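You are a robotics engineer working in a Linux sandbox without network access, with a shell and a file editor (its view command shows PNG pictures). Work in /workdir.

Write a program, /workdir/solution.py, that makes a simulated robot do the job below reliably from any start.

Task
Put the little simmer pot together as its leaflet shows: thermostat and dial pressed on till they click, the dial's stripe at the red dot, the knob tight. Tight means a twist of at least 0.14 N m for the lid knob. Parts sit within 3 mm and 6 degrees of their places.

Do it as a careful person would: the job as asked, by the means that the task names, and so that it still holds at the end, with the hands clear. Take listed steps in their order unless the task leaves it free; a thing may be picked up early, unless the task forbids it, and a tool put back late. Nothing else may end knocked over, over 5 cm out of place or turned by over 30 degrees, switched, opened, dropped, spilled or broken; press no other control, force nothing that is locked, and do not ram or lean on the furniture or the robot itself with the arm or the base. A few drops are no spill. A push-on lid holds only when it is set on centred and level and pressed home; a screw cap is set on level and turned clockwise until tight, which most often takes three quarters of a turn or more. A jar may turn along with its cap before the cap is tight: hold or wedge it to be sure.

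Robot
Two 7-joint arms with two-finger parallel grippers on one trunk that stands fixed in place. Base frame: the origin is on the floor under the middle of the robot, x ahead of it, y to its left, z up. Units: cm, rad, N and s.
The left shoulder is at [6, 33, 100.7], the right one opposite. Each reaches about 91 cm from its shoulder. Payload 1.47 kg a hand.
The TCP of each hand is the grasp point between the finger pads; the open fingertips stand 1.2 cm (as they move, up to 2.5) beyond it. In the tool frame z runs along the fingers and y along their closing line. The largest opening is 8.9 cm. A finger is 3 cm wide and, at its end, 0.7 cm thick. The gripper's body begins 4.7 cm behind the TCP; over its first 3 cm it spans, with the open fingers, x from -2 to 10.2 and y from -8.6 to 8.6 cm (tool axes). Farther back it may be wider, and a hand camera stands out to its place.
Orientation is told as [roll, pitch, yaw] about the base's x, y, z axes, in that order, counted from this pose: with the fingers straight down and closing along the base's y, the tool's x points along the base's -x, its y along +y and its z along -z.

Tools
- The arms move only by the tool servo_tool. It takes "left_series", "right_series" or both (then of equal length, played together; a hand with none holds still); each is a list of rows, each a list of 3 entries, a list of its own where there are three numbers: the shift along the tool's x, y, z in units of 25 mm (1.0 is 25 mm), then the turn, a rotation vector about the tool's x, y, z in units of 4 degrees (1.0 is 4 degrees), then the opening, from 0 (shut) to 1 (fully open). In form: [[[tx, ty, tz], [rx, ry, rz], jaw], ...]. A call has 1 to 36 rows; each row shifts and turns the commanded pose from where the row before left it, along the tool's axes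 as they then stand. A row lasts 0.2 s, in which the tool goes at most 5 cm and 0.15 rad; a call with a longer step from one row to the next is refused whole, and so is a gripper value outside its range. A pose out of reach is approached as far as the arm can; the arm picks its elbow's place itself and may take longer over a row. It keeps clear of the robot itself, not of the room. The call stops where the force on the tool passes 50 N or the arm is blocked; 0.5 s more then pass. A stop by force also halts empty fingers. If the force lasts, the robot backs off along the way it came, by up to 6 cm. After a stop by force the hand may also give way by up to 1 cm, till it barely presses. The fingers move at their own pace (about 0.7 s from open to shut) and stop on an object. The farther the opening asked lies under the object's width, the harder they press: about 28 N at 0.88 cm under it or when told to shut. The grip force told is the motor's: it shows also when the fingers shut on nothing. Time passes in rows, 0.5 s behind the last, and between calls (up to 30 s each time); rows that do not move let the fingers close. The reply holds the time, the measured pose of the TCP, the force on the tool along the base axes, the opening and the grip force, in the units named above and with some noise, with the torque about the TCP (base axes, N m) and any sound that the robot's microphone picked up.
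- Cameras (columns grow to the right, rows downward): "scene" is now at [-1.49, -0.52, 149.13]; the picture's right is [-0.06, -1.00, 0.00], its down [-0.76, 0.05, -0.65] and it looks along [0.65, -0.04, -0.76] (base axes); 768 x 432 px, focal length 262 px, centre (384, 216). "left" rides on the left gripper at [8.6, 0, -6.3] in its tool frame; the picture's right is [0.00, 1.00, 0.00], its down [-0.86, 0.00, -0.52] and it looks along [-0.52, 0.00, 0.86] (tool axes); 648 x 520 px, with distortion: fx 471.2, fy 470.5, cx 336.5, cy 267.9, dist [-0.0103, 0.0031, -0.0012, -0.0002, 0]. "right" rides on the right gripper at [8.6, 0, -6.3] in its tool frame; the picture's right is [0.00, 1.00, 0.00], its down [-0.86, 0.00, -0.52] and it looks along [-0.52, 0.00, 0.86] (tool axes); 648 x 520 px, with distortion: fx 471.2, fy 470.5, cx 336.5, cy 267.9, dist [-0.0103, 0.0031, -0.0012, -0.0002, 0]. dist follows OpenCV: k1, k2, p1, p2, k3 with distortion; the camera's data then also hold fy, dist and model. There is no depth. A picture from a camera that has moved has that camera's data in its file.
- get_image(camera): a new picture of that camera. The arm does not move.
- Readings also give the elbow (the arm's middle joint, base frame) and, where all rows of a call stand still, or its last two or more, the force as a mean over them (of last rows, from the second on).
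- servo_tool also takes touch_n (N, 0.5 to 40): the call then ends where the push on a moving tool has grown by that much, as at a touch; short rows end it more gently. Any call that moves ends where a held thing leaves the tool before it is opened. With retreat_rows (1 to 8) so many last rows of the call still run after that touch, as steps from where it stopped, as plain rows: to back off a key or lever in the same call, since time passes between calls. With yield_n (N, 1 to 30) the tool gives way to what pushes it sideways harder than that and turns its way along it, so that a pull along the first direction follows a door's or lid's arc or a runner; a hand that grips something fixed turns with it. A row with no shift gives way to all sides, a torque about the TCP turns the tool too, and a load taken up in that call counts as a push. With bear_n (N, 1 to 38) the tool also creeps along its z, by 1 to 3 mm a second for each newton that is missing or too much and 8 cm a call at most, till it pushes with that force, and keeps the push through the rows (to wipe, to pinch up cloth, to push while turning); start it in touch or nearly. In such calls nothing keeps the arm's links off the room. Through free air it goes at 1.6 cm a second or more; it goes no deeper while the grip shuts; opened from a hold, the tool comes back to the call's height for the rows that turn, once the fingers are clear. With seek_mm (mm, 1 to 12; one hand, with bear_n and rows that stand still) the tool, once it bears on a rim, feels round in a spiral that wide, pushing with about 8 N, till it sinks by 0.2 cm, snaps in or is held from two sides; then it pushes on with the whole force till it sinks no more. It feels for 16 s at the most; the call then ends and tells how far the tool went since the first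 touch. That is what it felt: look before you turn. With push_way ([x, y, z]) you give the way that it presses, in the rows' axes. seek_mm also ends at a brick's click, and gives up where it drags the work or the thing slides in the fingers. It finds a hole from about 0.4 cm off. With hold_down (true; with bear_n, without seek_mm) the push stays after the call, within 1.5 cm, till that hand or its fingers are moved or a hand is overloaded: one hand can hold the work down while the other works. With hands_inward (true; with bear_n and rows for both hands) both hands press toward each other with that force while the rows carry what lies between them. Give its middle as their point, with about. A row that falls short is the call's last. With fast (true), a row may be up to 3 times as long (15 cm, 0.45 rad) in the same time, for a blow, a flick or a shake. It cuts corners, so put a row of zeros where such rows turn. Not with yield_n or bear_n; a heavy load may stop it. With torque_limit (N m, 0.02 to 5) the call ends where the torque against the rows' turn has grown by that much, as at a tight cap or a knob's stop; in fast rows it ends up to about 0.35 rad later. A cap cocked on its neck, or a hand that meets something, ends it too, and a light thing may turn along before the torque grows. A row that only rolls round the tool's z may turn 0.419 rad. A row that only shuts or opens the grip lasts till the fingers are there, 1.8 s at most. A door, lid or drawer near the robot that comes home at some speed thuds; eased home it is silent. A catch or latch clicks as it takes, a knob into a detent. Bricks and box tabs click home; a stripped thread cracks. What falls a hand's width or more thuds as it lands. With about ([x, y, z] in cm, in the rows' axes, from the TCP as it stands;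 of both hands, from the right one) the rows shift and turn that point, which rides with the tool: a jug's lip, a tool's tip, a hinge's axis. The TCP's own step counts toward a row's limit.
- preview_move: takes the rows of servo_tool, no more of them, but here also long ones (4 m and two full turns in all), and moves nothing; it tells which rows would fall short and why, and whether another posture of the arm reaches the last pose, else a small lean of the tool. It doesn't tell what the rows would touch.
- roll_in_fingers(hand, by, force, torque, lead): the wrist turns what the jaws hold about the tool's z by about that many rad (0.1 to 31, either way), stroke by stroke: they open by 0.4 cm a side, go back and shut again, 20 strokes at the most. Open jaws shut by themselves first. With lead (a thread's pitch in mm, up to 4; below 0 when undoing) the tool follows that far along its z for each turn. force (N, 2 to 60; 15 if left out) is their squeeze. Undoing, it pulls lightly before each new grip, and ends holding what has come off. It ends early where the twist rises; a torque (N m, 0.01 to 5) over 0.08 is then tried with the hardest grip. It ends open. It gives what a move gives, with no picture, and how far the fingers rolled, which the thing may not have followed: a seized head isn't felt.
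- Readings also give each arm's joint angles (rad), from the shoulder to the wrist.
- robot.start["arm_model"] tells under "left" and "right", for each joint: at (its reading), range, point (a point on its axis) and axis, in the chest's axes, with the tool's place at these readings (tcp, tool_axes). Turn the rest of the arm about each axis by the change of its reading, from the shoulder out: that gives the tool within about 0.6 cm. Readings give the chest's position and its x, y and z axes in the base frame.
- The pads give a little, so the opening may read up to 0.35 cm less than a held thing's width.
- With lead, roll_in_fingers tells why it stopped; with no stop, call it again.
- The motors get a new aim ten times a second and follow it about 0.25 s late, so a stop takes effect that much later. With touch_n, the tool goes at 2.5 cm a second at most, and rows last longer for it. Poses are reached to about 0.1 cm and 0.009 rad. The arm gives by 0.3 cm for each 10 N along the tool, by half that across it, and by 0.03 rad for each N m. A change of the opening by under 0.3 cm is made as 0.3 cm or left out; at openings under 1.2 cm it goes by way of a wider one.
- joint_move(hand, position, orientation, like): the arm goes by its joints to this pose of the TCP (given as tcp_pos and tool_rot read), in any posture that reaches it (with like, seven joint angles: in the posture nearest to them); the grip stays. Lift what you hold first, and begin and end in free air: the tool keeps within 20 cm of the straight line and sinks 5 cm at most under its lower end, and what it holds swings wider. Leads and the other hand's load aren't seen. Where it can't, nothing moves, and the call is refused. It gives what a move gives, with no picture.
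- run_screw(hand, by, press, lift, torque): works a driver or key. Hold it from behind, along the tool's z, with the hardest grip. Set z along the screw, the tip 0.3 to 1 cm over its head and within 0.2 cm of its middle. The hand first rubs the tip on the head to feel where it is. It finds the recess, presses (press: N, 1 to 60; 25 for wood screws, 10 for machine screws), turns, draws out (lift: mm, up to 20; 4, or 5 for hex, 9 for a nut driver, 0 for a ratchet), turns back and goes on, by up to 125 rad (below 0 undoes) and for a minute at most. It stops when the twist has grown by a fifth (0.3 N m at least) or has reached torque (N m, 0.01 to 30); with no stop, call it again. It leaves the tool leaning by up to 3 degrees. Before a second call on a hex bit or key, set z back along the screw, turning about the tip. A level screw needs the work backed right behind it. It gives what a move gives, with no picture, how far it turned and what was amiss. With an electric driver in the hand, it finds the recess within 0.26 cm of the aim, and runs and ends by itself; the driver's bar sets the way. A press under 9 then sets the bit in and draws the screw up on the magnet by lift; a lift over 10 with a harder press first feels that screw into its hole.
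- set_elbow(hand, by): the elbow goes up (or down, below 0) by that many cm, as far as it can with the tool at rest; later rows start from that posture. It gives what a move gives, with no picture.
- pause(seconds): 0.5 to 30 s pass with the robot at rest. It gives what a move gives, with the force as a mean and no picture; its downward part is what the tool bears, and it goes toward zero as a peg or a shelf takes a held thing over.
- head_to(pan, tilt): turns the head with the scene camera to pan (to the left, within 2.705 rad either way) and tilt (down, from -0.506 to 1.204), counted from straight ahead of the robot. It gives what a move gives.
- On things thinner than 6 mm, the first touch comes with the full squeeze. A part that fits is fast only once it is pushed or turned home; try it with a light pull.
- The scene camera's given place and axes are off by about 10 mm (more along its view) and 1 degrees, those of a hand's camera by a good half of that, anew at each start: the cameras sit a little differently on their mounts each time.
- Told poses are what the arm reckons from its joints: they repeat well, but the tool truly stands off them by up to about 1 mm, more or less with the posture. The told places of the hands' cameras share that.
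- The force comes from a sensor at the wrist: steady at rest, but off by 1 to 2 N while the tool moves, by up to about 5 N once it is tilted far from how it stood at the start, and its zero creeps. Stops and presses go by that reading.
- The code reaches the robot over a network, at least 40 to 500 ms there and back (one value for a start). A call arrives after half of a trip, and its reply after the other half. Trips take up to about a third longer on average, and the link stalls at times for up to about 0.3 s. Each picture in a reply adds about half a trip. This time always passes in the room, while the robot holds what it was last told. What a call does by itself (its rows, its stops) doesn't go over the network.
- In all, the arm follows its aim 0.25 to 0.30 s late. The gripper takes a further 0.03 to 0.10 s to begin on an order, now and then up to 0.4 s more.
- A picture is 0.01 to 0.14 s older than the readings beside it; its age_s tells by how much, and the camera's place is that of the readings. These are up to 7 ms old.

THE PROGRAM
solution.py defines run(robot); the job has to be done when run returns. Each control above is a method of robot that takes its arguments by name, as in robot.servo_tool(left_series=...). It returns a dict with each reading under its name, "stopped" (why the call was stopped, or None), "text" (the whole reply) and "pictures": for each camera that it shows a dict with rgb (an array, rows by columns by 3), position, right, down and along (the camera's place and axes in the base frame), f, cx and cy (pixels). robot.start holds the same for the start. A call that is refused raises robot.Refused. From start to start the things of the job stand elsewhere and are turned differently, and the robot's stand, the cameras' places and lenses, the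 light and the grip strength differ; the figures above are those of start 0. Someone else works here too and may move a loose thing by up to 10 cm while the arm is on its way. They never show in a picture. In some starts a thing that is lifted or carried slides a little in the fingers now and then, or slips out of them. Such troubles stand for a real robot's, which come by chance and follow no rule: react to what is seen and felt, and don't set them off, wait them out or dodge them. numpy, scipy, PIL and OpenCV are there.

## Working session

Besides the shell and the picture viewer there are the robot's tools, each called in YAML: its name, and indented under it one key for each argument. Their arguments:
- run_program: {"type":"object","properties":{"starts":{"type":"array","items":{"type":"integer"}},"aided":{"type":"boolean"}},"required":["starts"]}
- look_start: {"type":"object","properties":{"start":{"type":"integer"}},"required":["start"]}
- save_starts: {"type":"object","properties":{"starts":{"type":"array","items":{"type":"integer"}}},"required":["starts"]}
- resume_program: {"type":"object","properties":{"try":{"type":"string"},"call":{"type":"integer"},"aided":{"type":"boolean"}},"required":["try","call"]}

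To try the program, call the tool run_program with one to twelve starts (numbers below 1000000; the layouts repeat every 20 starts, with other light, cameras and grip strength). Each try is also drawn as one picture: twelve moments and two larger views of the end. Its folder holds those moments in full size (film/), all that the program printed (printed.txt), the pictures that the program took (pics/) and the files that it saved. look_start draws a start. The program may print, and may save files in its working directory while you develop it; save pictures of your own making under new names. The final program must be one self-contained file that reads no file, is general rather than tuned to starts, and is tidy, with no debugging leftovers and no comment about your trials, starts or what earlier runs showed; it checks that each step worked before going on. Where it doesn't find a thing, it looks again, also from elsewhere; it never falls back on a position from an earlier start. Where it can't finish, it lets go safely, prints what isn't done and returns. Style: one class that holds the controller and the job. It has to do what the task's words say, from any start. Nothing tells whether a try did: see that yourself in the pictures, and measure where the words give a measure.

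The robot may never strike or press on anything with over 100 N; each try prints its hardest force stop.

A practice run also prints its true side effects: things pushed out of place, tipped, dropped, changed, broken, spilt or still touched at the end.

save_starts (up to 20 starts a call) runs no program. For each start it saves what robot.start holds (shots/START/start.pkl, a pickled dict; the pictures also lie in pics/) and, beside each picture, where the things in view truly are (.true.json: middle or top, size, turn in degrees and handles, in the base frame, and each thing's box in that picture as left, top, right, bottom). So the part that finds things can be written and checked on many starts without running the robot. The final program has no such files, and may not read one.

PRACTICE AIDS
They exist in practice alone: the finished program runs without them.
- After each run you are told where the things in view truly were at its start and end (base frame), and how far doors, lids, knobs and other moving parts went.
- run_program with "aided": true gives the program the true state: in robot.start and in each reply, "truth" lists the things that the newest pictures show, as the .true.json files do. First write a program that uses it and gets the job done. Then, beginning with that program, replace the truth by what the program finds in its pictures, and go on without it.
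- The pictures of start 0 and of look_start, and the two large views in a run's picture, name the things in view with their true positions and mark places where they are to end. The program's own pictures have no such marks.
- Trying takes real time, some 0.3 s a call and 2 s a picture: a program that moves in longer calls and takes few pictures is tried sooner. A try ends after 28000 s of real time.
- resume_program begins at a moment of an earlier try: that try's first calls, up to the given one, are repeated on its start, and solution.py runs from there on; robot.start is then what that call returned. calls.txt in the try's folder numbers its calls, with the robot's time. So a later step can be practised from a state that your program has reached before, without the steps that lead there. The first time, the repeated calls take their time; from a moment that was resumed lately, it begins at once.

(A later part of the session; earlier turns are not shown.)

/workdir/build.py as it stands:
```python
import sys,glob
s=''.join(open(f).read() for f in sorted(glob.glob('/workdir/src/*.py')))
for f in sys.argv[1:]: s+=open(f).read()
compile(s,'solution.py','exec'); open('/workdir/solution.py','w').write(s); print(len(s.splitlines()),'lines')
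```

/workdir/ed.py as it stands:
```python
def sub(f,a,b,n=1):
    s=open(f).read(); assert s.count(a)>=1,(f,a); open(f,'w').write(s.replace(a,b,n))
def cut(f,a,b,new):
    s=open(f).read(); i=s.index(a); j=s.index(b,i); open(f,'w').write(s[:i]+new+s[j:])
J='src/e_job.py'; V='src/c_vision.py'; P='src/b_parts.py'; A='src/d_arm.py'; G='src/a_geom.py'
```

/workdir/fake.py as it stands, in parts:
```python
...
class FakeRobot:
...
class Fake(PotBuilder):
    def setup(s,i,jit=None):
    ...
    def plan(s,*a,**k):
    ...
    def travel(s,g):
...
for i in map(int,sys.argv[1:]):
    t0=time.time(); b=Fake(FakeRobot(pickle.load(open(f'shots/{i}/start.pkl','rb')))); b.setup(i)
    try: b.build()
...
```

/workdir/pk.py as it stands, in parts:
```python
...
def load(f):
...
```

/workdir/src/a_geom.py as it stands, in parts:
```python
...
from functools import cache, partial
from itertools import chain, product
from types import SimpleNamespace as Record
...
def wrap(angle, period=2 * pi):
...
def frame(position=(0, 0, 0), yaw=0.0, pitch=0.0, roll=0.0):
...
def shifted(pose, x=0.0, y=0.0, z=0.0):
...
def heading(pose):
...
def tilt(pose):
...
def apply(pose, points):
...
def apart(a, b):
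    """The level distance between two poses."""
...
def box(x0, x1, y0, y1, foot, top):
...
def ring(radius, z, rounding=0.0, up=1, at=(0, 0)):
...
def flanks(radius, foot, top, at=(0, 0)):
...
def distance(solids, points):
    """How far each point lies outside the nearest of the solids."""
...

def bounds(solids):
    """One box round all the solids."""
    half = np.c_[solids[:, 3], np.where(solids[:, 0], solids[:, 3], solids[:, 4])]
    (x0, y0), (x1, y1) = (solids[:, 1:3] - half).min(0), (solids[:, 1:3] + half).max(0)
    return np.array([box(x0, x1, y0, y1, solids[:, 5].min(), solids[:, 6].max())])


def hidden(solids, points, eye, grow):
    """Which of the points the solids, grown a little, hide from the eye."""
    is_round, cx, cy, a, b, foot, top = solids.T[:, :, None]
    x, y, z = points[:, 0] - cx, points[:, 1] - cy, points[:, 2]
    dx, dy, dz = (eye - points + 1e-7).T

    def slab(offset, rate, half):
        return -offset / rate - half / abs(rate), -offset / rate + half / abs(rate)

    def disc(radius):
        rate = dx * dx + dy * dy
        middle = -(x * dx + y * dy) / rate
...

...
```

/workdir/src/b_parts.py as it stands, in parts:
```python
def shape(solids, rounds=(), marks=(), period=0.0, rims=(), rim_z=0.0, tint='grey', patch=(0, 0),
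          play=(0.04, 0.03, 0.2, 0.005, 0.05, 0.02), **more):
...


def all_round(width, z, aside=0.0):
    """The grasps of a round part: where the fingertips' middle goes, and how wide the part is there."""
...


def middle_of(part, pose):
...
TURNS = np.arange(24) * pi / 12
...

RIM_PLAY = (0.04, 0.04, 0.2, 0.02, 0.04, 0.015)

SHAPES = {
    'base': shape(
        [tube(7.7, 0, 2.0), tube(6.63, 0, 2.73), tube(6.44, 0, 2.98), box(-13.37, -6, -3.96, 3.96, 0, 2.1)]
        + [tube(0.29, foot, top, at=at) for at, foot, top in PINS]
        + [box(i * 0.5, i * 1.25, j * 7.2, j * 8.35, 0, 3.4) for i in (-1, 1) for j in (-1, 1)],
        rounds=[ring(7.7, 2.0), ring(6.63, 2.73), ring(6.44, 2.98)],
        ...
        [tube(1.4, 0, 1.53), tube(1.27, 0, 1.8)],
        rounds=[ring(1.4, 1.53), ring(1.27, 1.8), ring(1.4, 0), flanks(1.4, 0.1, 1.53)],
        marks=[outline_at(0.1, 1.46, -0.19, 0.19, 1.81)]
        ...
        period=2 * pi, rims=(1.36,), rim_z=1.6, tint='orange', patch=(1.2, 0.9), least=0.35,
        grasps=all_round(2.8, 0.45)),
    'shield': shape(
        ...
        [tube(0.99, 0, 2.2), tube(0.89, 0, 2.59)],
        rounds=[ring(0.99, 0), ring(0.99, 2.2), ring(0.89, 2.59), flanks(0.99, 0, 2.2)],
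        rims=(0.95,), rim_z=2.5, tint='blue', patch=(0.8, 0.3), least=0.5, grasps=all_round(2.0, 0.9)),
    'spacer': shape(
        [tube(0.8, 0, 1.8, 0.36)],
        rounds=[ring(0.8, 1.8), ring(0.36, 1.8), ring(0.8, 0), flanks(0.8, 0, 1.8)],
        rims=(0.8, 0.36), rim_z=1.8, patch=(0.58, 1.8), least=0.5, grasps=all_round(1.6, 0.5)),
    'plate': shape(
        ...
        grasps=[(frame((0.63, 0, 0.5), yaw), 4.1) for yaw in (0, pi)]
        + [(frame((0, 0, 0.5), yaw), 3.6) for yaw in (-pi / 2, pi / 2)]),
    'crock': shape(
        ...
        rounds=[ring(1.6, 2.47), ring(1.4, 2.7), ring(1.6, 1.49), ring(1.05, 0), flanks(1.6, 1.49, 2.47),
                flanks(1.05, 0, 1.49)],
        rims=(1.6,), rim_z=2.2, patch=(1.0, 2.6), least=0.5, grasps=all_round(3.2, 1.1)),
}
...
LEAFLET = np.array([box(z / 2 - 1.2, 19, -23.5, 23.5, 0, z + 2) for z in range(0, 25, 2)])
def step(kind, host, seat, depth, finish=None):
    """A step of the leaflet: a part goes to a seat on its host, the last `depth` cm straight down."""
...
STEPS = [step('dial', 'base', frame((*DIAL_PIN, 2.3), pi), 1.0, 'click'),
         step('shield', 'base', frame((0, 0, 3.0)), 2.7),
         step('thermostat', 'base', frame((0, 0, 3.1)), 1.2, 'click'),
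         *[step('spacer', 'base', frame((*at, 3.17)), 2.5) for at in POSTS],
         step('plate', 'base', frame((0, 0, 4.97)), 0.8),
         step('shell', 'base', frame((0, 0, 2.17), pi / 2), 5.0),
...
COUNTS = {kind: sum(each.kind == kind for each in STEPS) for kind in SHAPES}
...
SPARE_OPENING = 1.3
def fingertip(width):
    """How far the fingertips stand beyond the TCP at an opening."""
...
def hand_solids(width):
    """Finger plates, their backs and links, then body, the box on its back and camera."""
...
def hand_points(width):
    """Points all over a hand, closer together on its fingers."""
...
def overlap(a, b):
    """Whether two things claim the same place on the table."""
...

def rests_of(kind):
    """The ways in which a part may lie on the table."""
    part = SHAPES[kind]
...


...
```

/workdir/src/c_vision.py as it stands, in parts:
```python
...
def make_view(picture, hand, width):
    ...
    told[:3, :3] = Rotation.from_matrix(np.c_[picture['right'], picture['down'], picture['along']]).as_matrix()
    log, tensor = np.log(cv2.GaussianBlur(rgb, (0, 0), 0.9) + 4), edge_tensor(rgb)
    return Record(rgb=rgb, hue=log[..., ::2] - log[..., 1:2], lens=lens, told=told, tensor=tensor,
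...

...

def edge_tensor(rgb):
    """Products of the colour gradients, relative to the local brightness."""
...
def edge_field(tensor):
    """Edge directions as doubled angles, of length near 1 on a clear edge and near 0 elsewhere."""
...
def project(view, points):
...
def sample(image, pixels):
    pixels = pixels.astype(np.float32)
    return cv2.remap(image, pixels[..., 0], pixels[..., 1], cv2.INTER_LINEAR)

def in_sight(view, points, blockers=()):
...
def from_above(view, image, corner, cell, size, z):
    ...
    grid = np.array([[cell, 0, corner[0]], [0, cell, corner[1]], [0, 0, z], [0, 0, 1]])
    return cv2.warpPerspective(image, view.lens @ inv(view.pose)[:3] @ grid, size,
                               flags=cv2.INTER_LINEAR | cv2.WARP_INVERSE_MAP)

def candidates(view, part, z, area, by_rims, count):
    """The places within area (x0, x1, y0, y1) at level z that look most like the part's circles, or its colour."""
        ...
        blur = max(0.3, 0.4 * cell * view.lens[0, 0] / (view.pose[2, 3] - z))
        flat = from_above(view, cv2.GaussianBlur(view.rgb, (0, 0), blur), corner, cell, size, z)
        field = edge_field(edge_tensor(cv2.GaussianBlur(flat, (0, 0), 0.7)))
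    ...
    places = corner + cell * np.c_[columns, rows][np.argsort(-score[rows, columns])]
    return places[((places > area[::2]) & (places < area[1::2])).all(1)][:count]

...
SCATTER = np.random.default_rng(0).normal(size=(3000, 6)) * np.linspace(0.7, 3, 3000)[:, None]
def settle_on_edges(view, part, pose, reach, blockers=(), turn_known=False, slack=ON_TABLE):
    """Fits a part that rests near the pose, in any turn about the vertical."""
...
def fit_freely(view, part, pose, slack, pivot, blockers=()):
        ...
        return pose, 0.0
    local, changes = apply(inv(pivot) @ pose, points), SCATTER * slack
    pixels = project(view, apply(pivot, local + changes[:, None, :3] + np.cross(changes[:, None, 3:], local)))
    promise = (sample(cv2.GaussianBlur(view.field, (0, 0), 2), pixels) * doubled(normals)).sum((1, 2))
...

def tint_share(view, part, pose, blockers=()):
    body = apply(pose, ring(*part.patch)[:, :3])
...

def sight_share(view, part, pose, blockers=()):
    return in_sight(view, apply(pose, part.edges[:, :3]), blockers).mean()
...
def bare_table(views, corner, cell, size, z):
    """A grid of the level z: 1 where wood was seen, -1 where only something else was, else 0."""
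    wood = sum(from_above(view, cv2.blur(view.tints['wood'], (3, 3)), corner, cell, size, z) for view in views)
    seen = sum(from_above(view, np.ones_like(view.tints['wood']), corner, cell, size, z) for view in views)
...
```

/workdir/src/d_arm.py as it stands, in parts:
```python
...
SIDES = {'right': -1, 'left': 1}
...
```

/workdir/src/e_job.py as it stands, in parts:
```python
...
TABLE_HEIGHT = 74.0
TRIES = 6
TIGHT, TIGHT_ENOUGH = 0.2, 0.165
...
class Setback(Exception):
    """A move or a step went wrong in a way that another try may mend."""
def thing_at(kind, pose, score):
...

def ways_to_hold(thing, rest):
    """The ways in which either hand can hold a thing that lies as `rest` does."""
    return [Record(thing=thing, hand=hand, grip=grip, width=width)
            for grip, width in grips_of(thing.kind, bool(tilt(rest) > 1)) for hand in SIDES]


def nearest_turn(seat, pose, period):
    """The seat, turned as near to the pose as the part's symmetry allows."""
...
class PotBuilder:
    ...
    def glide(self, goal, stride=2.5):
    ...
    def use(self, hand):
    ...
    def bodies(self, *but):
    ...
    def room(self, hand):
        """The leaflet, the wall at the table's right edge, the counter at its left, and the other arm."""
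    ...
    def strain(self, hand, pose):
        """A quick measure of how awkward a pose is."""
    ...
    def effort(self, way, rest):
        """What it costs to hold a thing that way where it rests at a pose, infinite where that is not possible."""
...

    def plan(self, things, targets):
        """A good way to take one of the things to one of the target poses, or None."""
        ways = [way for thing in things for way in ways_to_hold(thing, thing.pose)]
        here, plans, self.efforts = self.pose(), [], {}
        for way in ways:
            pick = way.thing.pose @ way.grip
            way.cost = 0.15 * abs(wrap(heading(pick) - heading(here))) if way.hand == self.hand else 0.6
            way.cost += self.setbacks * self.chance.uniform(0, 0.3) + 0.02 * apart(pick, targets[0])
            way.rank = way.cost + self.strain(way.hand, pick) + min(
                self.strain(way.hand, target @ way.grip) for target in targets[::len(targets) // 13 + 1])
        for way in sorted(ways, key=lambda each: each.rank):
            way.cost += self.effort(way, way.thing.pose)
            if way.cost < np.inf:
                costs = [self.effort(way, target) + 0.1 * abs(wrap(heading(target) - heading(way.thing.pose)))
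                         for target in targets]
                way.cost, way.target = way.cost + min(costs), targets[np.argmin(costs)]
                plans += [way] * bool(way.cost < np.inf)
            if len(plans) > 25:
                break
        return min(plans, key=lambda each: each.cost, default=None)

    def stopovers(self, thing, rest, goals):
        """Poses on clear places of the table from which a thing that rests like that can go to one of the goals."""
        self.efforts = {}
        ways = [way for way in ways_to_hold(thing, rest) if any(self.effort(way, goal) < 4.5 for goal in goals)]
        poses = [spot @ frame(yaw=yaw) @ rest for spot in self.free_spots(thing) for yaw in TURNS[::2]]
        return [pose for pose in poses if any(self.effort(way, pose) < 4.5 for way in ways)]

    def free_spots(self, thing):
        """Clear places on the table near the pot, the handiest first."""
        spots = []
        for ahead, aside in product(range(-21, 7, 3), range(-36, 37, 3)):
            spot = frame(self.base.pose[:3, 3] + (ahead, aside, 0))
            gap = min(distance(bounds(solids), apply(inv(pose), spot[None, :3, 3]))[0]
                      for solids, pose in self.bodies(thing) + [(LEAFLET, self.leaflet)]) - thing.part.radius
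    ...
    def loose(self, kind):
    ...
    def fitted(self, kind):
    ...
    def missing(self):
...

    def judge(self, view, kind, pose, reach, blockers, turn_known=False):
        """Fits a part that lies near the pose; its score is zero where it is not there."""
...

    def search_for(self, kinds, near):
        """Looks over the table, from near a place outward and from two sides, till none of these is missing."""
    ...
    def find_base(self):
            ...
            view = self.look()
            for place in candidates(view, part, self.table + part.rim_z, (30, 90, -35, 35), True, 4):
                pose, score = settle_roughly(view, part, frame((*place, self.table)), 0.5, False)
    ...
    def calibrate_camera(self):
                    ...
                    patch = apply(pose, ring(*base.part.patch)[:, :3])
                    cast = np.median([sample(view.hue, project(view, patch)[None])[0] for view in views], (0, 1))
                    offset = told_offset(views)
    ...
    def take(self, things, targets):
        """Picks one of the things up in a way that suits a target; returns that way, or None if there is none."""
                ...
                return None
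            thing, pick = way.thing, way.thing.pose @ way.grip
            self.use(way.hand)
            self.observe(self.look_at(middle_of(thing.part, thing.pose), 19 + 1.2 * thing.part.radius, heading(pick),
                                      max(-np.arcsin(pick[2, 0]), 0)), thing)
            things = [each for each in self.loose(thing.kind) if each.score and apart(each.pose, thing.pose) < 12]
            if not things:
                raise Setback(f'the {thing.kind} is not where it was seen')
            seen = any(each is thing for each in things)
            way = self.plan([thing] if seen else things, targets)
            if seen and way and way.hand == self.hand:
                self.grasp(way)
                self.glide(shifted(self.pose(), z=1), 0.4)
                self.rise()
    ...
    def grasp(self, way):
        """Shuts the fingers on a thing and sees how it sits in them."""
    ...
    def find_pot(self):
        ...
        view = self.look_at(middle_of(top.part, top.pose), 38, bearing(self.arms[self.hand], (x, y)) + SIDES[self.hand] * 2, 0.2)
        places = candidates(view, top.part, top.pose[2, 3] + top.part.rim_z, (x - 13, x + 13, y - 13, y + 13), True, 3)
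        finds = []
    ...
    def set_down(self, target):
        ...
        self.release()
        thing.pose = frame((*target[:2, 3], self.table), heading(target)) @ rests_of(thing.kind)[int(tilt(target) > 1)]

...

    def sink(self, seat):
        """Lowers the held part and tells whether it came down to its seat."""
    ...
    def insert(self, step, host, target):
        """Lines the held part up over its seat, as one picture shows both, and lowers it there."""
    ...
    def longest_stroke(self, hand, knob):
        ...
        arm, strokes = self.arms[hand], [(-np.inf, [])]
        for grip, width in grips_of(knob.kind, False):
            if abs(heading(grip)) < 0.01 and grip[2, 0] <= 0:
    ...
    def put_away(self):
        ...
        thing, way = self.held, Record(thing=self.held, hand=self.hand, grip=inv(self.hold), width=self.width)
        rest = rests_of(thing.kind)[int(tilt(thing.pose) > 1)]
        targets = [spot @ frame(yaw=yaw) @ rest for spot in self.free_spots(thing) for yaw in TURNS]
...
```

View /workdir/v/a.png

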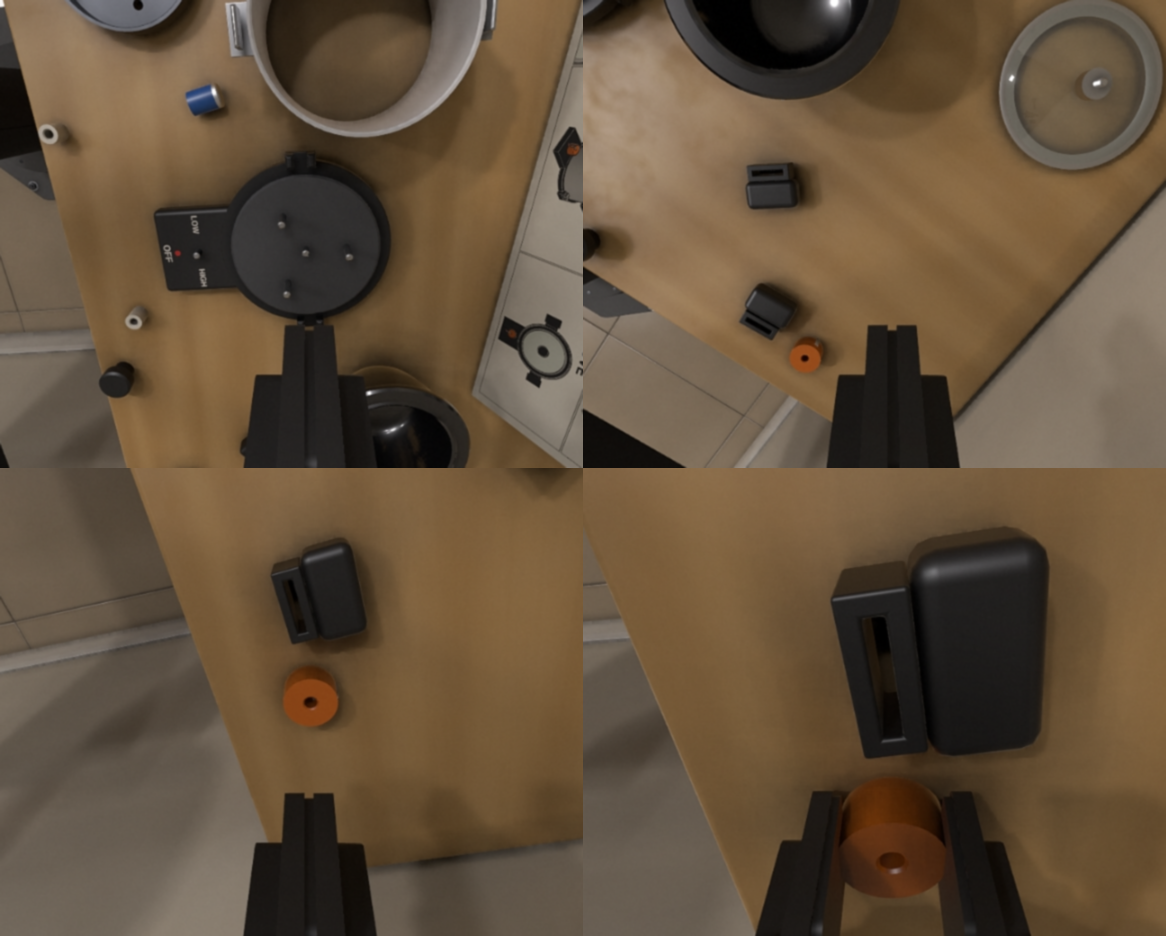

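```bash
cd /workdir && cp -r src src_017 && cat > /tmp/e3.py <<'E'
from ed import *
# ---- memory
cut(V,"    log, tensor = np.log(","def edge_tensor",'''    tensor = edge_tensor(rgb)
    return Record(rgb=cv2.convertScaleAbs(rgb), lens=lens, told=told, tensor=tensor, field=edge_field(tensor),
                  hand=hand, blockers=[(hand_solids(width)[:8], hand)])


def hue_of(view):
    """Red and blue against green, as logarithms."""
    log = np.log(cv2.GaussianBlur(np.float32(view.rgb), (0, 0), 0.9) + 4)
    return log[..., ::2] - log[..., 1:2]


def correct(view, camera):
    """Sets the view's true pose and sorts its colours, given how the camera sits and how it renders grey."""
    red, blue = cv2.split(hue_of(view) - np.float32(camera.cast))
    light = view.rgb[..., 1]
    wood = (red > 0.09) & (red < 0.38) & (blue < -0.24) & (blue > -0.75)
    grey = (abs(red) < 0.13) & (abs(blue) < 0.2)
    view.tints = {'wood': wood, 'grey': grey, 'dark': grey & (light < 0.67 * np.median(light[wood | grey])),
                  'orange': (red > 0.4) & (blue < -0.45), 'blue': (blue > 0.2) & (red < -0.12),
                  'gold': (red < 0.34) & ((blue < -0.52) | (light > 200))}
    view.pose = frame(camera.offset) @ view.told @ camera.mount
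    return view


''')
sub(V,"""    pixels = pixels.astype(np.float32)
    return cv2.remap(image, pixels[..., 0], pixels[..., 1], cv2.INTER_LINEAR)""","""    return cv2.remap(np.asarray(image, np.float32), np.float32(pixels), None, cv2.INTER_LINEAR)""")
sub(V,"return cv2.warpPerspective(image, view.lens","return cv2.warpPerspective(np.asarray(image, np.float32), view.lens")
sub(V,"cv2.GaussianBlur(view.rgb, (0, 0), blur)","cv2.GaussianBlur(np.float32(view.rgb), (0, 0), blur)")
sub(V,"cv2.blur(view.tints['wood'], (3, 3)), corner, cell, size, z) for view in views)","cv2.blur(np.float32(view.tints['wood']), (3, 3)), corner, cell, size, z)\n               for view in views)")
sub(V,"""    local, changes = apply(inv(pivot) @ pose, points), SCATTER * slack
""","""    few = slice(None, None, len(points) // 200 + 1)
    local, normals, changes = apply(inv(pivot) @ pose, points[few]), normals[few], SCATTER * slack
""")
cut(V,"def tint_share(","def sight_share",'''def tint_share(view, part, pose, blockers=(), patch=None):
    """How much of a circle (radius, z) on the part shows its colour."""
    body = apply(pose, ring(*patch or part.patch)[:, :3])
    body = body[in_sight(view, body, blockers)]
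    return sample(view.tints[part.tint], project(view, body)[None]).mean() if len(body) else 0.0


''')
sub(V,"def candidates(view, part, z, area, by_rims, count):","def candidates(view, part, z, area, by_rims):")
sub(V,".all(1)][:count]",".all(1)]")
sub(J,"(30, 90, -35, 35), True, 4):","(30, 90, -35, 35), True)[:4]:")
sub(J,"(x - 13, x + 13, y - 13, y + 13), True, 3)","(x - 13, x + 13, y - 13, y + 13), True)[:3]")
sub(J,"sample(view.hue, project","sample(hue_of(view), project")
# ---- rests
cut(G,"def bounds(solids):","def hidden(",'''def corners(solids):
    """The corners of a box round each of the solids."""
    return np.array([(x + i * a, y + j * (a if is_round else b), z) for is_round, x, y, a, b, *ends in solids
                     for i, j, z in product((-1, 1), (-1, 1), ends)])


def bounds(solids):
    """One box round all the solids."""
    half = np.c_[solids[:, 3], np.where(solids[:, 0], solids[:, 3], solids[:, 4])]
    (x0, y0), (x1, y1) = (solids[:, 1:3] - half).min(0), (solids[:, 1:3] + half).max(0)
    return np.array([box(x0, x1, y0, y1, solids[:, 5].min(), solids[:, 6].max())])


''')
cut(P,"def shape(","def all_round",'''UPRIGHT, ON_SIDE, ON_TOP = (0, 0), (pi / 2, 0), (pi, 0)


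def shape(solids, rounds=(), marks=(), period=0.0, rims=(), tint='grey', rests=(),
          play=(0.04, 0.03, 0.2, 0.005, 0.05, 0.02), **more):
    """A part.

    rounds: its edges that look alike at any turn;  marks: those that tell its turn, which repeats after `period`
    rims: the radii of its circles at the height `rim_z`;  least: the share of its edges that has to be found
    tint: its colour, seen round the circle `patch` (radius, z);  play: how it tends to shift in the fingers
    rests: the ways (pitch, turn about its own axis) other than upright in which it may come to lie
    """
    solids = np.array(solids, float)
    rounds, marks = (np.vstack([np.zeros((0, 10)), *edges]) for edges in (rounds, marks))
    edges = np.vstack([rounds, marks])
    return Record(solids=solids, rounds=rounds, marks=marks, edges=edges, period=period, rims=rims, tint=tint,
                  rests=[UPRIGHT, *rests], play=play, height=solids[:, 6].max(),
                  radius=norm(edges[:, :2], axis=1).max(), **more)


''')
sub(P,"RIM_PLAY = (","SOCKET = np.vstack(4 * [ring(0.34, 0)])\nRIM_PLAY = (")
sub(P,"flanks(1.4, 0.1, 1.53)],","flanks(1.4, 0.1, 1.53), SOCKET],")
sub(P,"grasps=all_round(2.8, 0.45)),","grasps=all_round(2.8, 0.45), rests=(ON_SIDE, ON_TOP)),")
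sub(P,"flanks(0.99, 0, 2.2)],","flanks(0.99, 0, 2.2), SOCKET],")
sub(P,"least=0.5, grasps=all_round(2.0, 0.9)),","least=0.5,\n        grasps=all_round(2.0, 0.9), rests=(ON_SIDE, ON_TOP)),")
sub(P,"grasps=all_round(1.6, 0.5)),","grasps=all_round(1.6, 0.5), rests=(ON_SIDE,)),")
sub(P,"3.6) for yaw in (-pi / 2, pi / 2)]),","3.6) for yaw in (-pi / 2, pi / 2)],\n        rests=(ON_SIDE, (pi / 2, pi / 2), (pi / 2, pi))),")
sub(P,"flanks(1.05, 0, 1.49)],","flanks(1.05, 0, 1.49), SOCKET],")
sub(P,"least=0.5, grasps=all_round(3.2, 1.1)),","least=0.5,\n        grasps=all_round(3.2, 1.1), rests=(ON_SIDE, (1.22, 0), ON_TOP)),")
s=open(P).read(); s=s[:s.index("def rests_of(kind):")]+'''@cache
def resting(kind, pitch, turn):
    """The pose of a part that is tipped over by the pitch and touches the table, with its middle over the origin."""
    part, pose = SHAPES[kind], frame(pitch=pitch) @ frame(yaw=turn)
    lowest = apply(pose, corners(part.solids))[:, 2].min() if pitch else 0
    return shifted(pose, -middle_of(part, pose)[0], 0, -lowest)


def rest_of(thing):
    return max(thing.part.rests, key=lambda rest: resting(thing.kind, *rest)[2, :3] @ thing.pose[2, :3])


@cache
def grips_of(kind, rest):
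    """The poses, in a part's own frame, in which a hand can take it, each with the part's width there."""
    part, lying, tipped = SHAPES[kind], np.eye(4), rest[0] > 0
    grasps, pitches = part.grasps, (0, 0.15, 0.3, 0.45, 0.6, 0.75, -0.15, -0.3)
    if tipped:
        lying, pitches = resting(kind, *rest), (-0.6, -0.45, -0.3, -0.15, 0, 0.2, 0.45, 0.7, 0.85, 1)
        x, y, _ = apply(lying, corners(part.solids)).T
        grasps = [(frame((x.min() + up, 0, 0.35), yaw), np.ptp(y)) for up in (1.6, 2.0) for yaw in (0, pi)]
        if rest != ON_TOP:
            grasps += [(frame((0, 0, 0.35), yaw), part.height) for yaw in (-pi / 2, pi / 2)]
    grips, waist = [], np.outer(np.linspace(*part.solids[0, 5:], 7), (0, 0, 1))
    for (place, width), pitch in product(grasps, pitches):
        rise = fingertip(width) * np.cos(pitch) + 1.5 * abs(np.sin(pitch))
        grip = inv(lying) @ place @ frame((1.4 * np.sin(pitch), 0, rise), pitch=pitch)
        x, _, z = apply(inv(grip), waist).T
        firm = not tipped or width == part.height or np.minimum(z + fingertip(width), 1.5 - abs(x)).max() > 0.35
        if firm and distance(part.solids, apply(grip, hand_points(round(width + SPARE_OPENING, 1)))).min() > 0.15:
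            grips.append((grip, width))
    return grips
'''; open(P,'w').write(s)
cut(J,"def ways_to_hold(","def nearest_turn",'''def ways_to_hold(thing, rest):
    """The ways in which either hand can hold a thing that rests like that."""
    return [Record(thing=thing, hand=hand, grip=grip, width=width)
            for grip, width in grips_of(thing.kind, rest) for hand in SIDES]


''')
cut(J,"    def plan(self, things, targets):","    def free_spots",'''    def plan(self, things, targets):
        """A good way to take one of the things to one of the target poses, or None."""
        here, ways, plans, self.efforts = self.pose(), [], [], {}
        for thing in things:
            rest = rest_of(thing)
            for spin in TURNS[::2] if rest == ON_TOP else [0]:
                for way in ways_to_hold(thing, rest):
                    way.start = thing.pose @ frame(yaw=spin)
                    ways.append(way)
        for way in ways:
            pick = way.start @ way.grip
            way.cost = 0.15 * abs(wrap(heading(pick) - heading(here))) if way.hand == self.hand else 0.6
            way.cost += self.setbacks * self.chance.uniform(0, 0.3) + 0.02 * apart(pick, targets[0])
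            way.rank = way.cost + self.strain(way.hand, pick) + min(
                self.strain(way.hand, target @ way.grip) for target in targets[::len(targets) // 13 + 1])
        for way in sorted(ways, key=lambda each: each.rank):
            way.cost += self.effort(way, way.start)
            if way.cost < np.inf:
                costs = [self.effort(way, target) + 0.1 * abs(wrap(heading(target) - heading(way.start)))
                         for target in targets]
                way.cost, way.target = way.cost + min(costs), targets[np.argmin(costs)]
                plans += [way] * bool(way.cost < np.inf)
            if len(plans) > 25:
                break
        return min(plans, key=lambda each: each.cost, default=None)

    def stopovers(self, thing, rest, goals):
        """Clear places on the table from which a thing that rests like that can go to one of the goals."""
        self.efforts, lying = {}, resting(thing.kind, *rest)
        ways = [way for way in ways_to_hold(thing, rest) if any(self.effort(way, goal) < 5 for goal in goals)]
        places = [spot @ frame(yaw=yaw) for spot in self.free_spots(thing) for yaw in TURNS[::2]]
        return [place for place in places if any(self.effort(way, place @ lying) < 4.5 for way in ways)]

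''')
cut(J,"    def judge(self","    def search_for",'''    def lying_at(self, kind, place, rest, yaw=0.0):
        return frame((*place[:2], self.table), yaw) @ resting(kind, *rest)

    def judge(self, view, kind, pose, reach, blockers, turn_known=False):
        """Fits a part that lies near the pose; its score is zero where it is not there."""
        part = SHAPES[kind]
        pose, score = settle_on_edges(view, part, pose, reach, blockers, turn_known)
        coloured = tint_share(view, part, pose, blockers) > 0.25
        if kind == 'thermostat' and tilt(pose) < 1:
            coloured = tint_share(view, part, pose, blockers, (0.6, part.height)) < 0.5
        return pose, score if score > part.least and coloured else 0.0

    def finds(self, view, kind, rest):
        """The things of a kind that the view shows resting like that."""
        part, by_rims = SHAPES[kind], rest == UPRIGHT and len(SHAPES[kind].rims) > 0
        large = [thing for thing in self.things if thing.fitted or thing.part.radius > 2 * part.radius]
        blockers = [(LEAFLET, self.leaflet)] + [(thing.part.solids, thing.pose) for thing in large]
        places = candidates(view, part, self.table + (part.rim_z if by_rims else 1.2), self.area, by_rims)
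        guesses = [thing_at(kind, self.lying_at(kind, place, rest), 0) for place in places[:30]]
        if rest != UPRIGHT:
            sure = [thing for thing in self.things if thing.score > (0 if thing.part.radius > 3 else 0.7)]
            guesses = [guess for guess in guesses if not any(overlap(guess, thing) for thing in sure)
                       and sight_share(view, part, guess.pose, blockers) > 0.6][:4]
        for guess in guesses[:3 if part.radius > 3 else 7]:
            guess.pose, guess.score = self.judge(view, kind, guess.pose, 0.4 if by_rims else 0.9, blockers)
            if guess.score and sight_share(view, part, guess.pose, blockers) > 0.6:
                yield guess

    def detect(self, view, kinds):
        """Adds what the view shows of these kinds; where finds overlap or are too many, the clearest stay."""
        cases = [(kind, rest) for kind in kinds for rest in SHAPES[kind].rests]
        for kind, rest in sorted(cases, key=lambda case: (case[1], -SHAPES[case[0]].radius)):
            things, kept = [*self.things, *self.finds(view, kind, rest)], []
            for thing in sorted(things, key=lambda each: (not each.fitted, -each.score)):
                wanted = sum(other.kind == thing.kind for other in kept) < COUNTS[thing.kind]
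                if thing.fitted or (wanted and not any(overlap(thing, other) for other in kept)):
                    kept.append(thing)
            self.things = kept

    def observe(self, view, wanted=None):
        """Brings the loose things up to date with a view, and looks in it for any that are missing.
        Of the wanted thing, neither the turn nor the way it rests is taken for granted."""
        for thing in self.things:
            blockers = self.bodies(thing) + [(LEAFLET, self.leaflet)]
            share = sight_share(view, thing.part, thing.pose, blockers)
            if not thing.fitted and share > (0.3 if thing is wanted else 0.85):
                fits = [self.judge(view, thing.kind, thing.pose, 1.0, blockers, True)]
                for rest in thing.part.rests * (thing is wanted):
                    pose = self.lying_at(thing.kind, middle_of(thing.part, thing.pose), rest)
                    fits.append(self.judge(view, thing.kind, pose, 1.0, blockers))
                pose, thing.score = max(fits, key=lambda pair: pair[1])
                thing.pose = pose if thing.score else thing.pose
        self.detect(view, self.missing())

''')
sub(J,"""            thing, pick = way.thing, way.thing.pose @ way.grip
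            self.use(way.hand)
""","""            thing, pick, up = way.thing, way.start @ way.grip, way.start[2, :3]
            self.use(way.hand)
""")
sub(J,"""            things = [each for each in self.loose(thing.kind) if each.score and apart(each.pose, thing.pose) < 12]
            if not things:
                raise Setback(f'the {thing.kind} is not where it was seen')
""","""            things = [each for each in self.loose(thing.kind)
                      if each.score and apart(each.pose, thing.pose) < 12 and each.pose[2, :3] @ up > 0.9]
            if not things:
                raise Setback(f'the {thing.kind} does not lie as it was seen')
""")
sub(J,"""                self.grasp(way)
                self.glide(shifted(self.pose(), z=1), 0.4)""","""                thing.pose = way.start
                self.grasp(way)
                self.glide(shifted(self.pose(), z=1), 0.4)""")
cut(J,"        thing.pose = frame((*target[:2, 3], self.table), heading(target)) @ rests_of","    def sink(",'''        rest = rest_of(thing)
        thing.pose = self.lying_at(thing.kind, middle_of(thing.part, target), rest,
                                   heading(target @ inv(resting(thing.kind, *rest))))

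    def move(self, thing, targets):
        """Moves a thing to one of the poses on the table, and tells whether there was a way to."""
        if way := targets and self.take([thing], targets):
            self.set_down(way.target)
        return bool(way)

    def stage(self, thing, seats):
        """Tips a thing a quarter turn nearer to upright, or else moves it to a handier place; tells whether it did."""
        rest, goals = rest_of(thing), seats
        for pitch in (0, pi / 2)[:round(rest[0] / (pi / 2))]:
            goals = [place @ resting(thing.kind, pitch + lean, rest[1])
                     for place in self.stopovers(thing, (pitch, rest[1]), goals) for lean in (0, 0.15, 0.3)]
        return rest != UPRIGHT and self.move(thing, goals) or self.move(
            thing, [place @ resting(thing.kind, *rest) for place in self.stopovers(thing, rest, goals)])

    def make_room(self, thing):
        """Moves a near neighbour away from a thing, and tells whether it did."""
        def gap(other):
            return apart(other.pose, thing.pose) - other.part.radius

        others = [other for other in self.things if other is not thing and other.score and not other.fitted]
        return any(self.move(other, [spot @ frame(yaw=yaw) @ resting(other.kind, *rest_of(other))
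                                     for spot in self.free_spots(other) for yaw in TURNS[::3]
                                     if apart(spot, thing.pose) > other.part.radius + 10])
                   for other in sorted(others, key=gap) if gap(other) < 8)

    def fetch(self, step, host):
        """Takes a part of the step's kind in a way that suits its seat."""
        period = SHAPES[step.kind].period
        seats = [host.pose @ step.seat @ frame(yaw=yaw) for yaw in (np.arange(0, 6.2, period) if period else TURNS)]
        for _ in range(8):
            if not any(thing.score for thing in self.loose(step.kind)):
                self.search_for([step.kind], (self.loose(step.kind) or [host])[0].pose[:3, 3])
            things = [thing for thing in self.loose(step.kind) if thing.score]
            if not things:
                raise Setback(f'no {step.kind} was found')
            upright = [thing for thing in things if rest_of(thing) == UPRIGHT]
            if upright and (way := self.take(upright, seats)):
                return way
            if not (any(self.stage(thing, seats) for thing in things) or self.make_room(things[0])):
                break
        raise Setback(f'no way to bring the {step.kind} to its place')

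''')
sub(J,"grips_of(knob.kind, False)","grips_of(knob.kind, UPRIGHT)")
sub(J,"rest = rests_of(thing.kind)[int(tilt(thing.pose) > 1)]","rest = resting(thing.kind, *rest_of(thing))")
sub(G,"from itertools import chain, product","from itertools import product")
sub(J,"TRIES = 6","TRIES = 8")
E
PYTHONPATH=. python3 /tmp/e3.py; python3 build.py; python3 undef.py; python3 - <<'E'
import sys; sys.path.insert(0,'/workdir')
from dev import *
for k in ('dial','thermostat','spacer','handle','knob'):
    for r in SHAPES[k].rests[1:]:
        R=resting(k,*r); G=grips_of(k,r); out={}
        for g,w in G:
            h=R@g; p=-np.arcsin(h[2,0]); out.setdefault((round(heading(h)/(pi/2))%4,round(float(w),1),round(float(h[0,3]-1.4*np.sin(p)*np.cos(heading(h))),1)),[]).append(round(float(p),2))
        print(k,np.round(r,2),R[:3,3],len(G),{a:(min(b),max(b),len(b)) for a,b in out.items()})
E
```

```text
1630 lines
undefined set()
unused {'click', '__init__', 'screw', '_'}
self? set()
dial [1.57 0.  ] [-0.9  0.   1.4] 56 {(0, 2.8, 0.7): (-0.6, 1.0, 10), (2, 2.8, 0.7): (-0.6, 1.0, 10), (0, 2.8, 1.1): (-0.6, 0.45, 7), (2, 2.8, 1.1): (-0.45, 1.0, 9), (3, 1.8, -0.0): (-0.6, 1.0, 10), (1, 1.8, -0.0): (-0.6, 1.0, 10)}
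dial [3.14 0.  ] [-0.   0.   1.8] 40 {(0, 2.8, 0.2): (-0.6, 1.0, 10), (2, 2.8, 0.2): (-0.6, 1.0, 10), (0, 2.8, 0.6): (-0.6, 1.0, 10), (2, 2.8, 0.6): (-0.6, 1.0, 10)}
thermostat [1.57 0.  ] [-1.29  0.    0.99] 54 {(0, 2.0, 0.3): (-0.6, 1.0, 10), (2, 2.0, 0.3): (-0.6, 1.0, 10), (0, 2.0, 0.7): (-0.6, 1.0, 8), (2, 2.0, 0.7): (-0.15, 1.0, 6), (3, 2.6, 0.0): (-0.6, 1.0, 10), (1, 2.6, 0.0): (-0.6, 1.0, 10)}
thermostat [3.14 0.  ] [-0.    0.    2.59] 40 {(0, 2.0, 0.6): (-0.6, 1.0, 10), (2, 2.0, 0.6): (-0.6, 1.0, 10), (0, 2.0, 1.0): (-0.6, 1.0, 10), (2, 2.0, 1.0): (-0.6, 1.0, 10)}
spacer [1.57 0.  ] [-0.9  0.   0.8] 27 {(0, 1.6, 0.7): (-0.15, -0.0, 2), (2, 1.6, 0.7): (-0.0, -0.0, 1), (0, 1.6, 1.1): (-0.15, -0.0, 2), (2, 1.6, 1.1): (-0.0, 0.2, 2), (3, 1.8, 0.0): (-0.6, 1.0, 10), (1, 1.8, 0.0): (-0.6, 1.0, 10)}
handle [1.57 0.  ] [-1.    0.    1.78] 60 {(0, 4.1, 0.6): (-0.6, 1.0, 10), (2, 4.1, 0.6): (-0.6, 1.0, 10), (0, 4.1, 1.0): (-0.6, 1.0, 10), (2, 4.1, 1.0): (-0.6, 1.0, 10), (3, 2.0, -0.0): (-0.6, 1.0, 10), (1, 2.0, -0.0): (-0.6, 1.0, 10)}
handle [1.57 1.57] [-1.    0.    2.07] 60 {(0, 3.6, 0.6): (-0.6, 1.0, 10), (2, 3.6, 0.6): (-0.6, 1.0, 10), (0, 3.6, 1.0): (-0.6, 1.0, 10), (2, 3.6, 1.0): (-0.6, 1.0, 10), (3, 2.0, -0.0): (-0.6, 1.0, 10), (1, 2.0, -0.0): (-0.6, 1.0, 10)}
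handle [1.57 3.14] [-1.    0.    1.83] 60 {(0, 4.1, 0.6): (-0.6, 1.0, 10), (2, 4.1, 0.6): (-0.6, 1.0, 10), (0, 4.1, 1.0): (-0.6, 1.0, 10), (2, 4.1, 1.0): (-0.6, 1.0, 10), (3, 2.0, -0.0): (-0.6, 1.0, 10), (1, 2.0, -0.0): (-0.6, 1.0, 10)}
knob [1.57 0.  ] [-1.35  0.    1.6 ] 60 {(0, 3.2, 0.3): (-0.6, 1.0, 10), (2, 3.2, 0.3): (-0.6, 1.0, 10), (0, 3.2, 0.7): (-0.6, 1.0, 8), (0, 3.2, 0.6): (-0.0, 0.85, 2), (2, 3.2, 0.7): (-0.6, 1.0, 8), (2, 3.2, 0.6): (-0.15, -0.0, 2), (3, 2.7, 0.0): (-0.6, 1.0, 10), (1, 2.7, 0.0): (-0.6, 1.0, 10)}
knob [1.22 0.  ] [-1.27  0.    0.99] 60 {(0, 3.2, -0.0): (-0.6, 1.0, 10), (2, 3.2, -0.0): (-0.6, 1.0, 10), (0, 3.2, 0.4): (-0.6, 1.0, 10), (2, 3.2, 0.4): (-0.6, 1.0, 10), (3, 2.7, 0.0): (-0.6, 1.0, 10), (1, 2.7, 0.0): (-0.6, 1.0, 10)}
knob [3.14 0.  ] [-0.   0.   2.7] 32 {(0, 3.2, 0.0): (-0.45, 1.0, 9), (2, 3.2, 0.0): (-0.45, 1.0, 9), (0, 3.2, 0.4): (-0.6, 0.2, 6), (2, 3.2, 0.4): (-0.3, 1.0, 8)}
```

```bash
cd /workdir && cat > /tmp/e4.py <<'E'
from ed import *
sub(P,"tint='grey', rests=(),","tint='grey', rests=(), lean=0.3,")
sub(P,"rests=[UPRIGHT, *rests], play","rests=[UPRIGHT, *rests], lean=lean, play")
sub(P,"in which it may come to lie\n","in which it may come to lie\n    lean: how far from such a rest it may be let go and still fall into it\n")
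sub(P,"rests=(ON_SIDE,)),","rests=(ON_SIDE,), lean=0.5),")
sub(P,"each with the part's width there.\"\"\"","each with the part's width there and\n    with a cost where the fingertips reach only a little way past its middle.\"\"\"")
sub(P,"(x.min() + up, 0, 0.35), yaw), np.ptp(y)) for up in (1.6, 2.0)","(x.min() + up, 0, 0.3), yaw), np.ptp(y)) for up in (1.3, 1.6, 2.0)")
sub(P,"frame((0, 0, 0.35), yaw), part.height)","frame((0, 0, 0.3), yaw), part.height)")
cut(P,"        firm = not tipped","    return grips",'''        depth = np.minimum(z + fingertip(width), 1.5 - abs(x)).max() + 0.4 * (width == part.height) if tipped else 1
        if depth > 0.2 and distance(part.solids, apply(grip, hand_points(round(width + SPARE_OPENING, 1)))).min() > 0.15:
            grips.append((grip, width, 3 * max(0.6 - depth, 0)))
''')
sub(J,"""grip=grip, width=width)
            for grip, width in grips_of(thing.kind, rest)""","""grip=grip, width=width, cost=cost)
            for grip, width, cost in grips_of(thing.kind, rest)""")
sub(J,"            way.cost = 0.15 * abs(","            way.cost += 0.15 * abs(")
sub(J,"for grip, width in grips_of(knob.kind, UPRIGHT)","for grip, width, _ in grips_of(knob.kind, UPRIGHT)")
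sub(J,"""            goals = [place @ resting(thing.kind, pitch + lean, rest[1])
                     for place in self.stopovers(thing, (pitch, rest[1]), goals) for lean in (0, 0.15, 0.3)]""","""            goals = [place @ resting(thing.kind, pitch + share * thing.part.lean, rest[1])
                     for place in self.stopovers(thing, (pitch, rest[1]), goals) for share in (0, 0.5, 1)]""")
E
PYTHONPATH=. python3 /tmp/e4.py
cat > fake2.py <<'E'
# offline planner test: upset parts
import sys
A=sys.argv[1:]; sys.argv=sys.argv[:1]
exec(open('fake.py').read())
for i in map(int,A):
    rng=np.random.default_rng(i+100)
    for kind in ('dial','thermostat','spacer','handle','knob'):
        for rest in SHAPES[kind].rests[1:]:
            if rng.random()>0.5: continue
            b=Fake(FakeRobot(pickle.load(open(f'shots/{i}/start.pkl','rb')))); b.setup(i); b.use('right'); b.travel(frame((52,-2,112),-pi/2,0.45))
            b.base=b.B; b.B.fitted=True; b.things=b.truth; b.area=b.A; b.leaflet=b.L
            st=[x for x in STEPS if x.kind==kind][0]
            for x in STEPS[:[y.kind for y in STEPS].index(kind)]:
                t=b.loose(x.kind)[0]; t.pose=b.fitted(x.host).pose@x.seat; t.fitted=True
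            t=b.loose(kind)[0]; b.things=[o for o in b.things if o.kind!=kind or o is t]
            for _ in range(200):
                p=b.lying_at(kind,middle_of(t.part,t.pose)+rng.normal(size=3)*6,rest,rng.uniform(0,6.3)); m=middle_of(t.part,p)
                if min(distance(so,apply(inv(P),m[None]+[[0,0,0],[0,0,6.5]])).min() for so,P in b.bodies(t)+b.room('left')[:2])>t.part.radius and m[0]>b.A[0]+1: break
            t.pose=p; b.notes=[]; t0=time.time()
            try: w=b.fetch(st,b.fitted(st.host)); r='ok'
            except Setback as e: r='SETBACK '+str(e)
            print(i,kind,np.round(rest,1),m[:2].round(),r,'%.0fs'%(time.time()-t0),' | '.join(b.notes),flush=True)
E
(timeout 570 python3 fake2.py 0 3 13 > f1.txt 2>&1 &) ; timeout 570 python3 fake2.py 11 17 8 > f2.txt 2>&1; sleep 5; cat f1.txt f2.txt | cut -c1-220
```

```text
0 thermostat [1.6 0. ] [57. 11.] ok 15s therm:l0.15>1.12 c5.5
0 handle [1.6 0. ] [ 59. -29.] ok 4s handl:r0.15>1.12 c6.3
0 handle [1.6 1.6] [52. -8.] ok 16s handl:r0.70>0.57 c4.8
0 handle [1.6 3.1] [ 58. -17.] ok 25s handl:r0.30>0.30 c3.0 | handl:r0.60>0.67 c4.4
0 knob [1.6 0. ] [ 51. -13.] ok 32s knob:r0.00>0.00 c1.0 | knob:r0.30>0.97 c5.1
3 dial [1.6 0. ] [ 35. -51.] ok 18s dial:r0.45>0.82 c5.2
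3 dial [3.1 0. ] [ 33. -47.] ok 37s dial:r0.45>0.82 c5.5 | dial:r0.45>0.82 c4.5
3 thermostat [3.1 0. ] [46.  9.] SETBACK no way to bring the thermostat to its place 31s 
3 spacer [1.6 0. ] [32. 23.] ok 15s space:l0.00>1.07 c5.2
3 handle [1.6 0. ] [ 27. -40.] ok 28s handl:r0.15>0.15 c3.3 | handl:r0.70>0.57 c5.3
3 handle [1.6 1.6] [ 31. -37.] ok 16s handl:r0.60>0.67 c5.0
3 handle [1.6 3.1] [ 29. -47.] ok 48s handl:r0.00>0.00 c3.0 | via | via | handl:r1.00>0.27 c4.8
3 knob [1.6 0. ] [ 30. -19.] ok 16s knob:r0.45>0.82 c4.3
3 knob [1.2 0. ] [ 26. -25.] ok 28s knob:r0.45>0.47 c3.2
13 dial [1.6 0. ] [ 57. -41.] ok 22s dial:r0.30>0.30 c3.6 | via | dial:l0.15>1.12 c7.2
13 thermostat [1.6 0. ] [52. 15.] ok 17s therm:r0.45>0.82 c5.2
13 spacer [1.6 0. ] [54.  5.] SETBACK no way to bring the spacer to its place 7s 
13 handle [1.6 1.6] [ 48. -20.] ok 10s handl:r0.60>0.67 c5.8 | via
13 handle [1.6 3.1] [ 52. -19.] ok 15s handl:r0.60>0.67 c5.1 | via
11 dial [1.6 0. ] [ 49. -47.] ok 10s dial:r0.30>0.97 c5.7
11 dial [3.1 0. ] [ 57. -44.] ok 46s dial:r0.70>0.57 c4.5 | dial:r0.70>0.57 c4.2
11 thermostat [1.6 0. ] [46. -5.] ok 22s therm:r0.85>0.42 c5.5
11 spacer [1.6 0. ] [ 47. -33.] ok 20s space:r0.60>0.47 c4.4
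11 handle [1.6 3.1] [ 47. -31.] ok 11s handl:r0.45>0.82 c4.2
11 knob [1.6 0. ] [ 46. -19.] SETBACK no way to bring the knob to its place 10s 
11 knob [1.2 0. ] [ 47. -28.] ok 39s knob:r0.45>0.47 c3.1
11 knob [3.1 0. ] [ 47. -38.] ok 43s knob:r0.85>0.42 c4.4 | knob:r0.70>0.57 c4.6
17 dial [3.1 0. ] [ 38. -34.] ok 44s dial:r0.45>0.82 c4.5 | dial:r0.30>0.97 c5.7
17 thermostat [3.1 0. ] [37. 16.] ok 34s therm:r0.85>0.42 c4.6 | therm:r0.30>0.97 c5.3
17 handle [1.6 0. ] [ 28. -12.] ok 36s via | via | handl:l0.70>0.57 c4.3
17 handle [1.6 1.6] [29. -4.] ok 36s handl:r0.60>0.67 c4.7 | via
17 knob [3.1 0. ] [ 48. -33.] ok 45s knob:r0.85>0.42 c4.4 | via | via | knob:r0.70>0.57 c4.3
8 thermostat [1.6 0. ] [38. 14.] ok 31s therm:r0.85>0.42 c5.1
8 spacer [1.6 0. ] [65. 42.] ok 13s space:l0.60>0.47 c5.1
8 knob [1.6 0. ] [ 41. -37.] ok 21s knob:r0.60>0.67 c4.5
8 knob [1.2 0. ] [ 43. -40.] ok 25s knob:r0.60>0.32 c4.3
8 knob [3.1 0. ] [ 39. -42.] ok 38s knob:r0.30>0.97 c5.0 | knob:r0.45>0.82 c4.4
```

```bash
cd /workdir && cat > /tmp/e5.py <<'E'
from ed import *
cut(P,"    grasps, pitches = part.grasps, (0, 0.15","    grips, waist",'''    grasps = product(part.grasps, (0, 0.15, 0.3, 0.45, 0.6, 0.75, -0.15, -0.3))
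    if tipped:
        lying = resting(kind, *rest)
        x, y, _ = apply(lying, corners(part.solids)).T
        across = [(frame((x.min() + up, 0, 0.3), yaw), np.ptp(y)) for up in (1.3, 1.6, 2.0) for yaw in (0, pi)]
        others = [(frame((aside, 0, 0.3), yaw), np.ptp(y)) for aside in (-1, -0.4) for yaw in (0, pi)]
        if rest != ON_TOP:
            others += [(frame((0, aside, 0.3), yaw), part.height) for aside in (-0.8, 0, 0.8) for yaw in (-pi / 2, pi / 2)]
        grasps = [*product(across, (-0.6, -0.45, -0.3, -0.15, 0, 0.2, 0.45, 0.7, 0.85, 1)),
                  *product(others, (-0.3, 0, 0.2, 0.45, 0.7))]
''')
sub(P,"for (place, width), pitch in product(grasps, pitches):","for (place, width), pitch in grasps:")
sub('fake2.py',"            t.pose=p; b.notes=[]","            if ONLY and (kind,round(rest[0],1)) not in ONLY.get(i,()): continue\n            t.pose=p; b.notes=[]")
sub('fake2.py',"exec(open('fake.py').read())","exec(open('fake.py').read())\nimport os; ONLY=eval(os.environ.get('ONLY','{}'))")
sub('fake2.py',"r='SETBACK '+str(e)","r='SETBACK '+str(e)+str([(o.kind,round(float(distance(o.part.solids,apply(inv(o.pose),m[None]))[0]),1)) for o in b.things if o is not t and apart(o.pose,p)<16])+str(heading(p))")
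E
PYTHONPATH=. python3 /tmp/e5.py; ONLY="{3:[('thermostat',3.1)],13:[('spacer',1.6)],11:[('knob',1.6)]}" python3 fake2.py 3 13 11 | cut -c1-300
```

```text
3 thermostat [3.1 0. ] [46.  9.] SETBACK no way to bring the thermostat to its place[('base', 6.6), ('shield', 8.9), ('spacer', 13.4), ('shell', 3.3)]0.4505700940131628 33s 
13 spacer [1.6 0. ] [54.  5.] ok 26s space:r0.00>0.00 c1.9 | space:r0.00>1.07 c5.6
11 knob [1.6 0. ] [ 46. -19.] ok 27s knob:r0.00>0.00 c3.8 | knob:r0.30>0.97 c4.4
```

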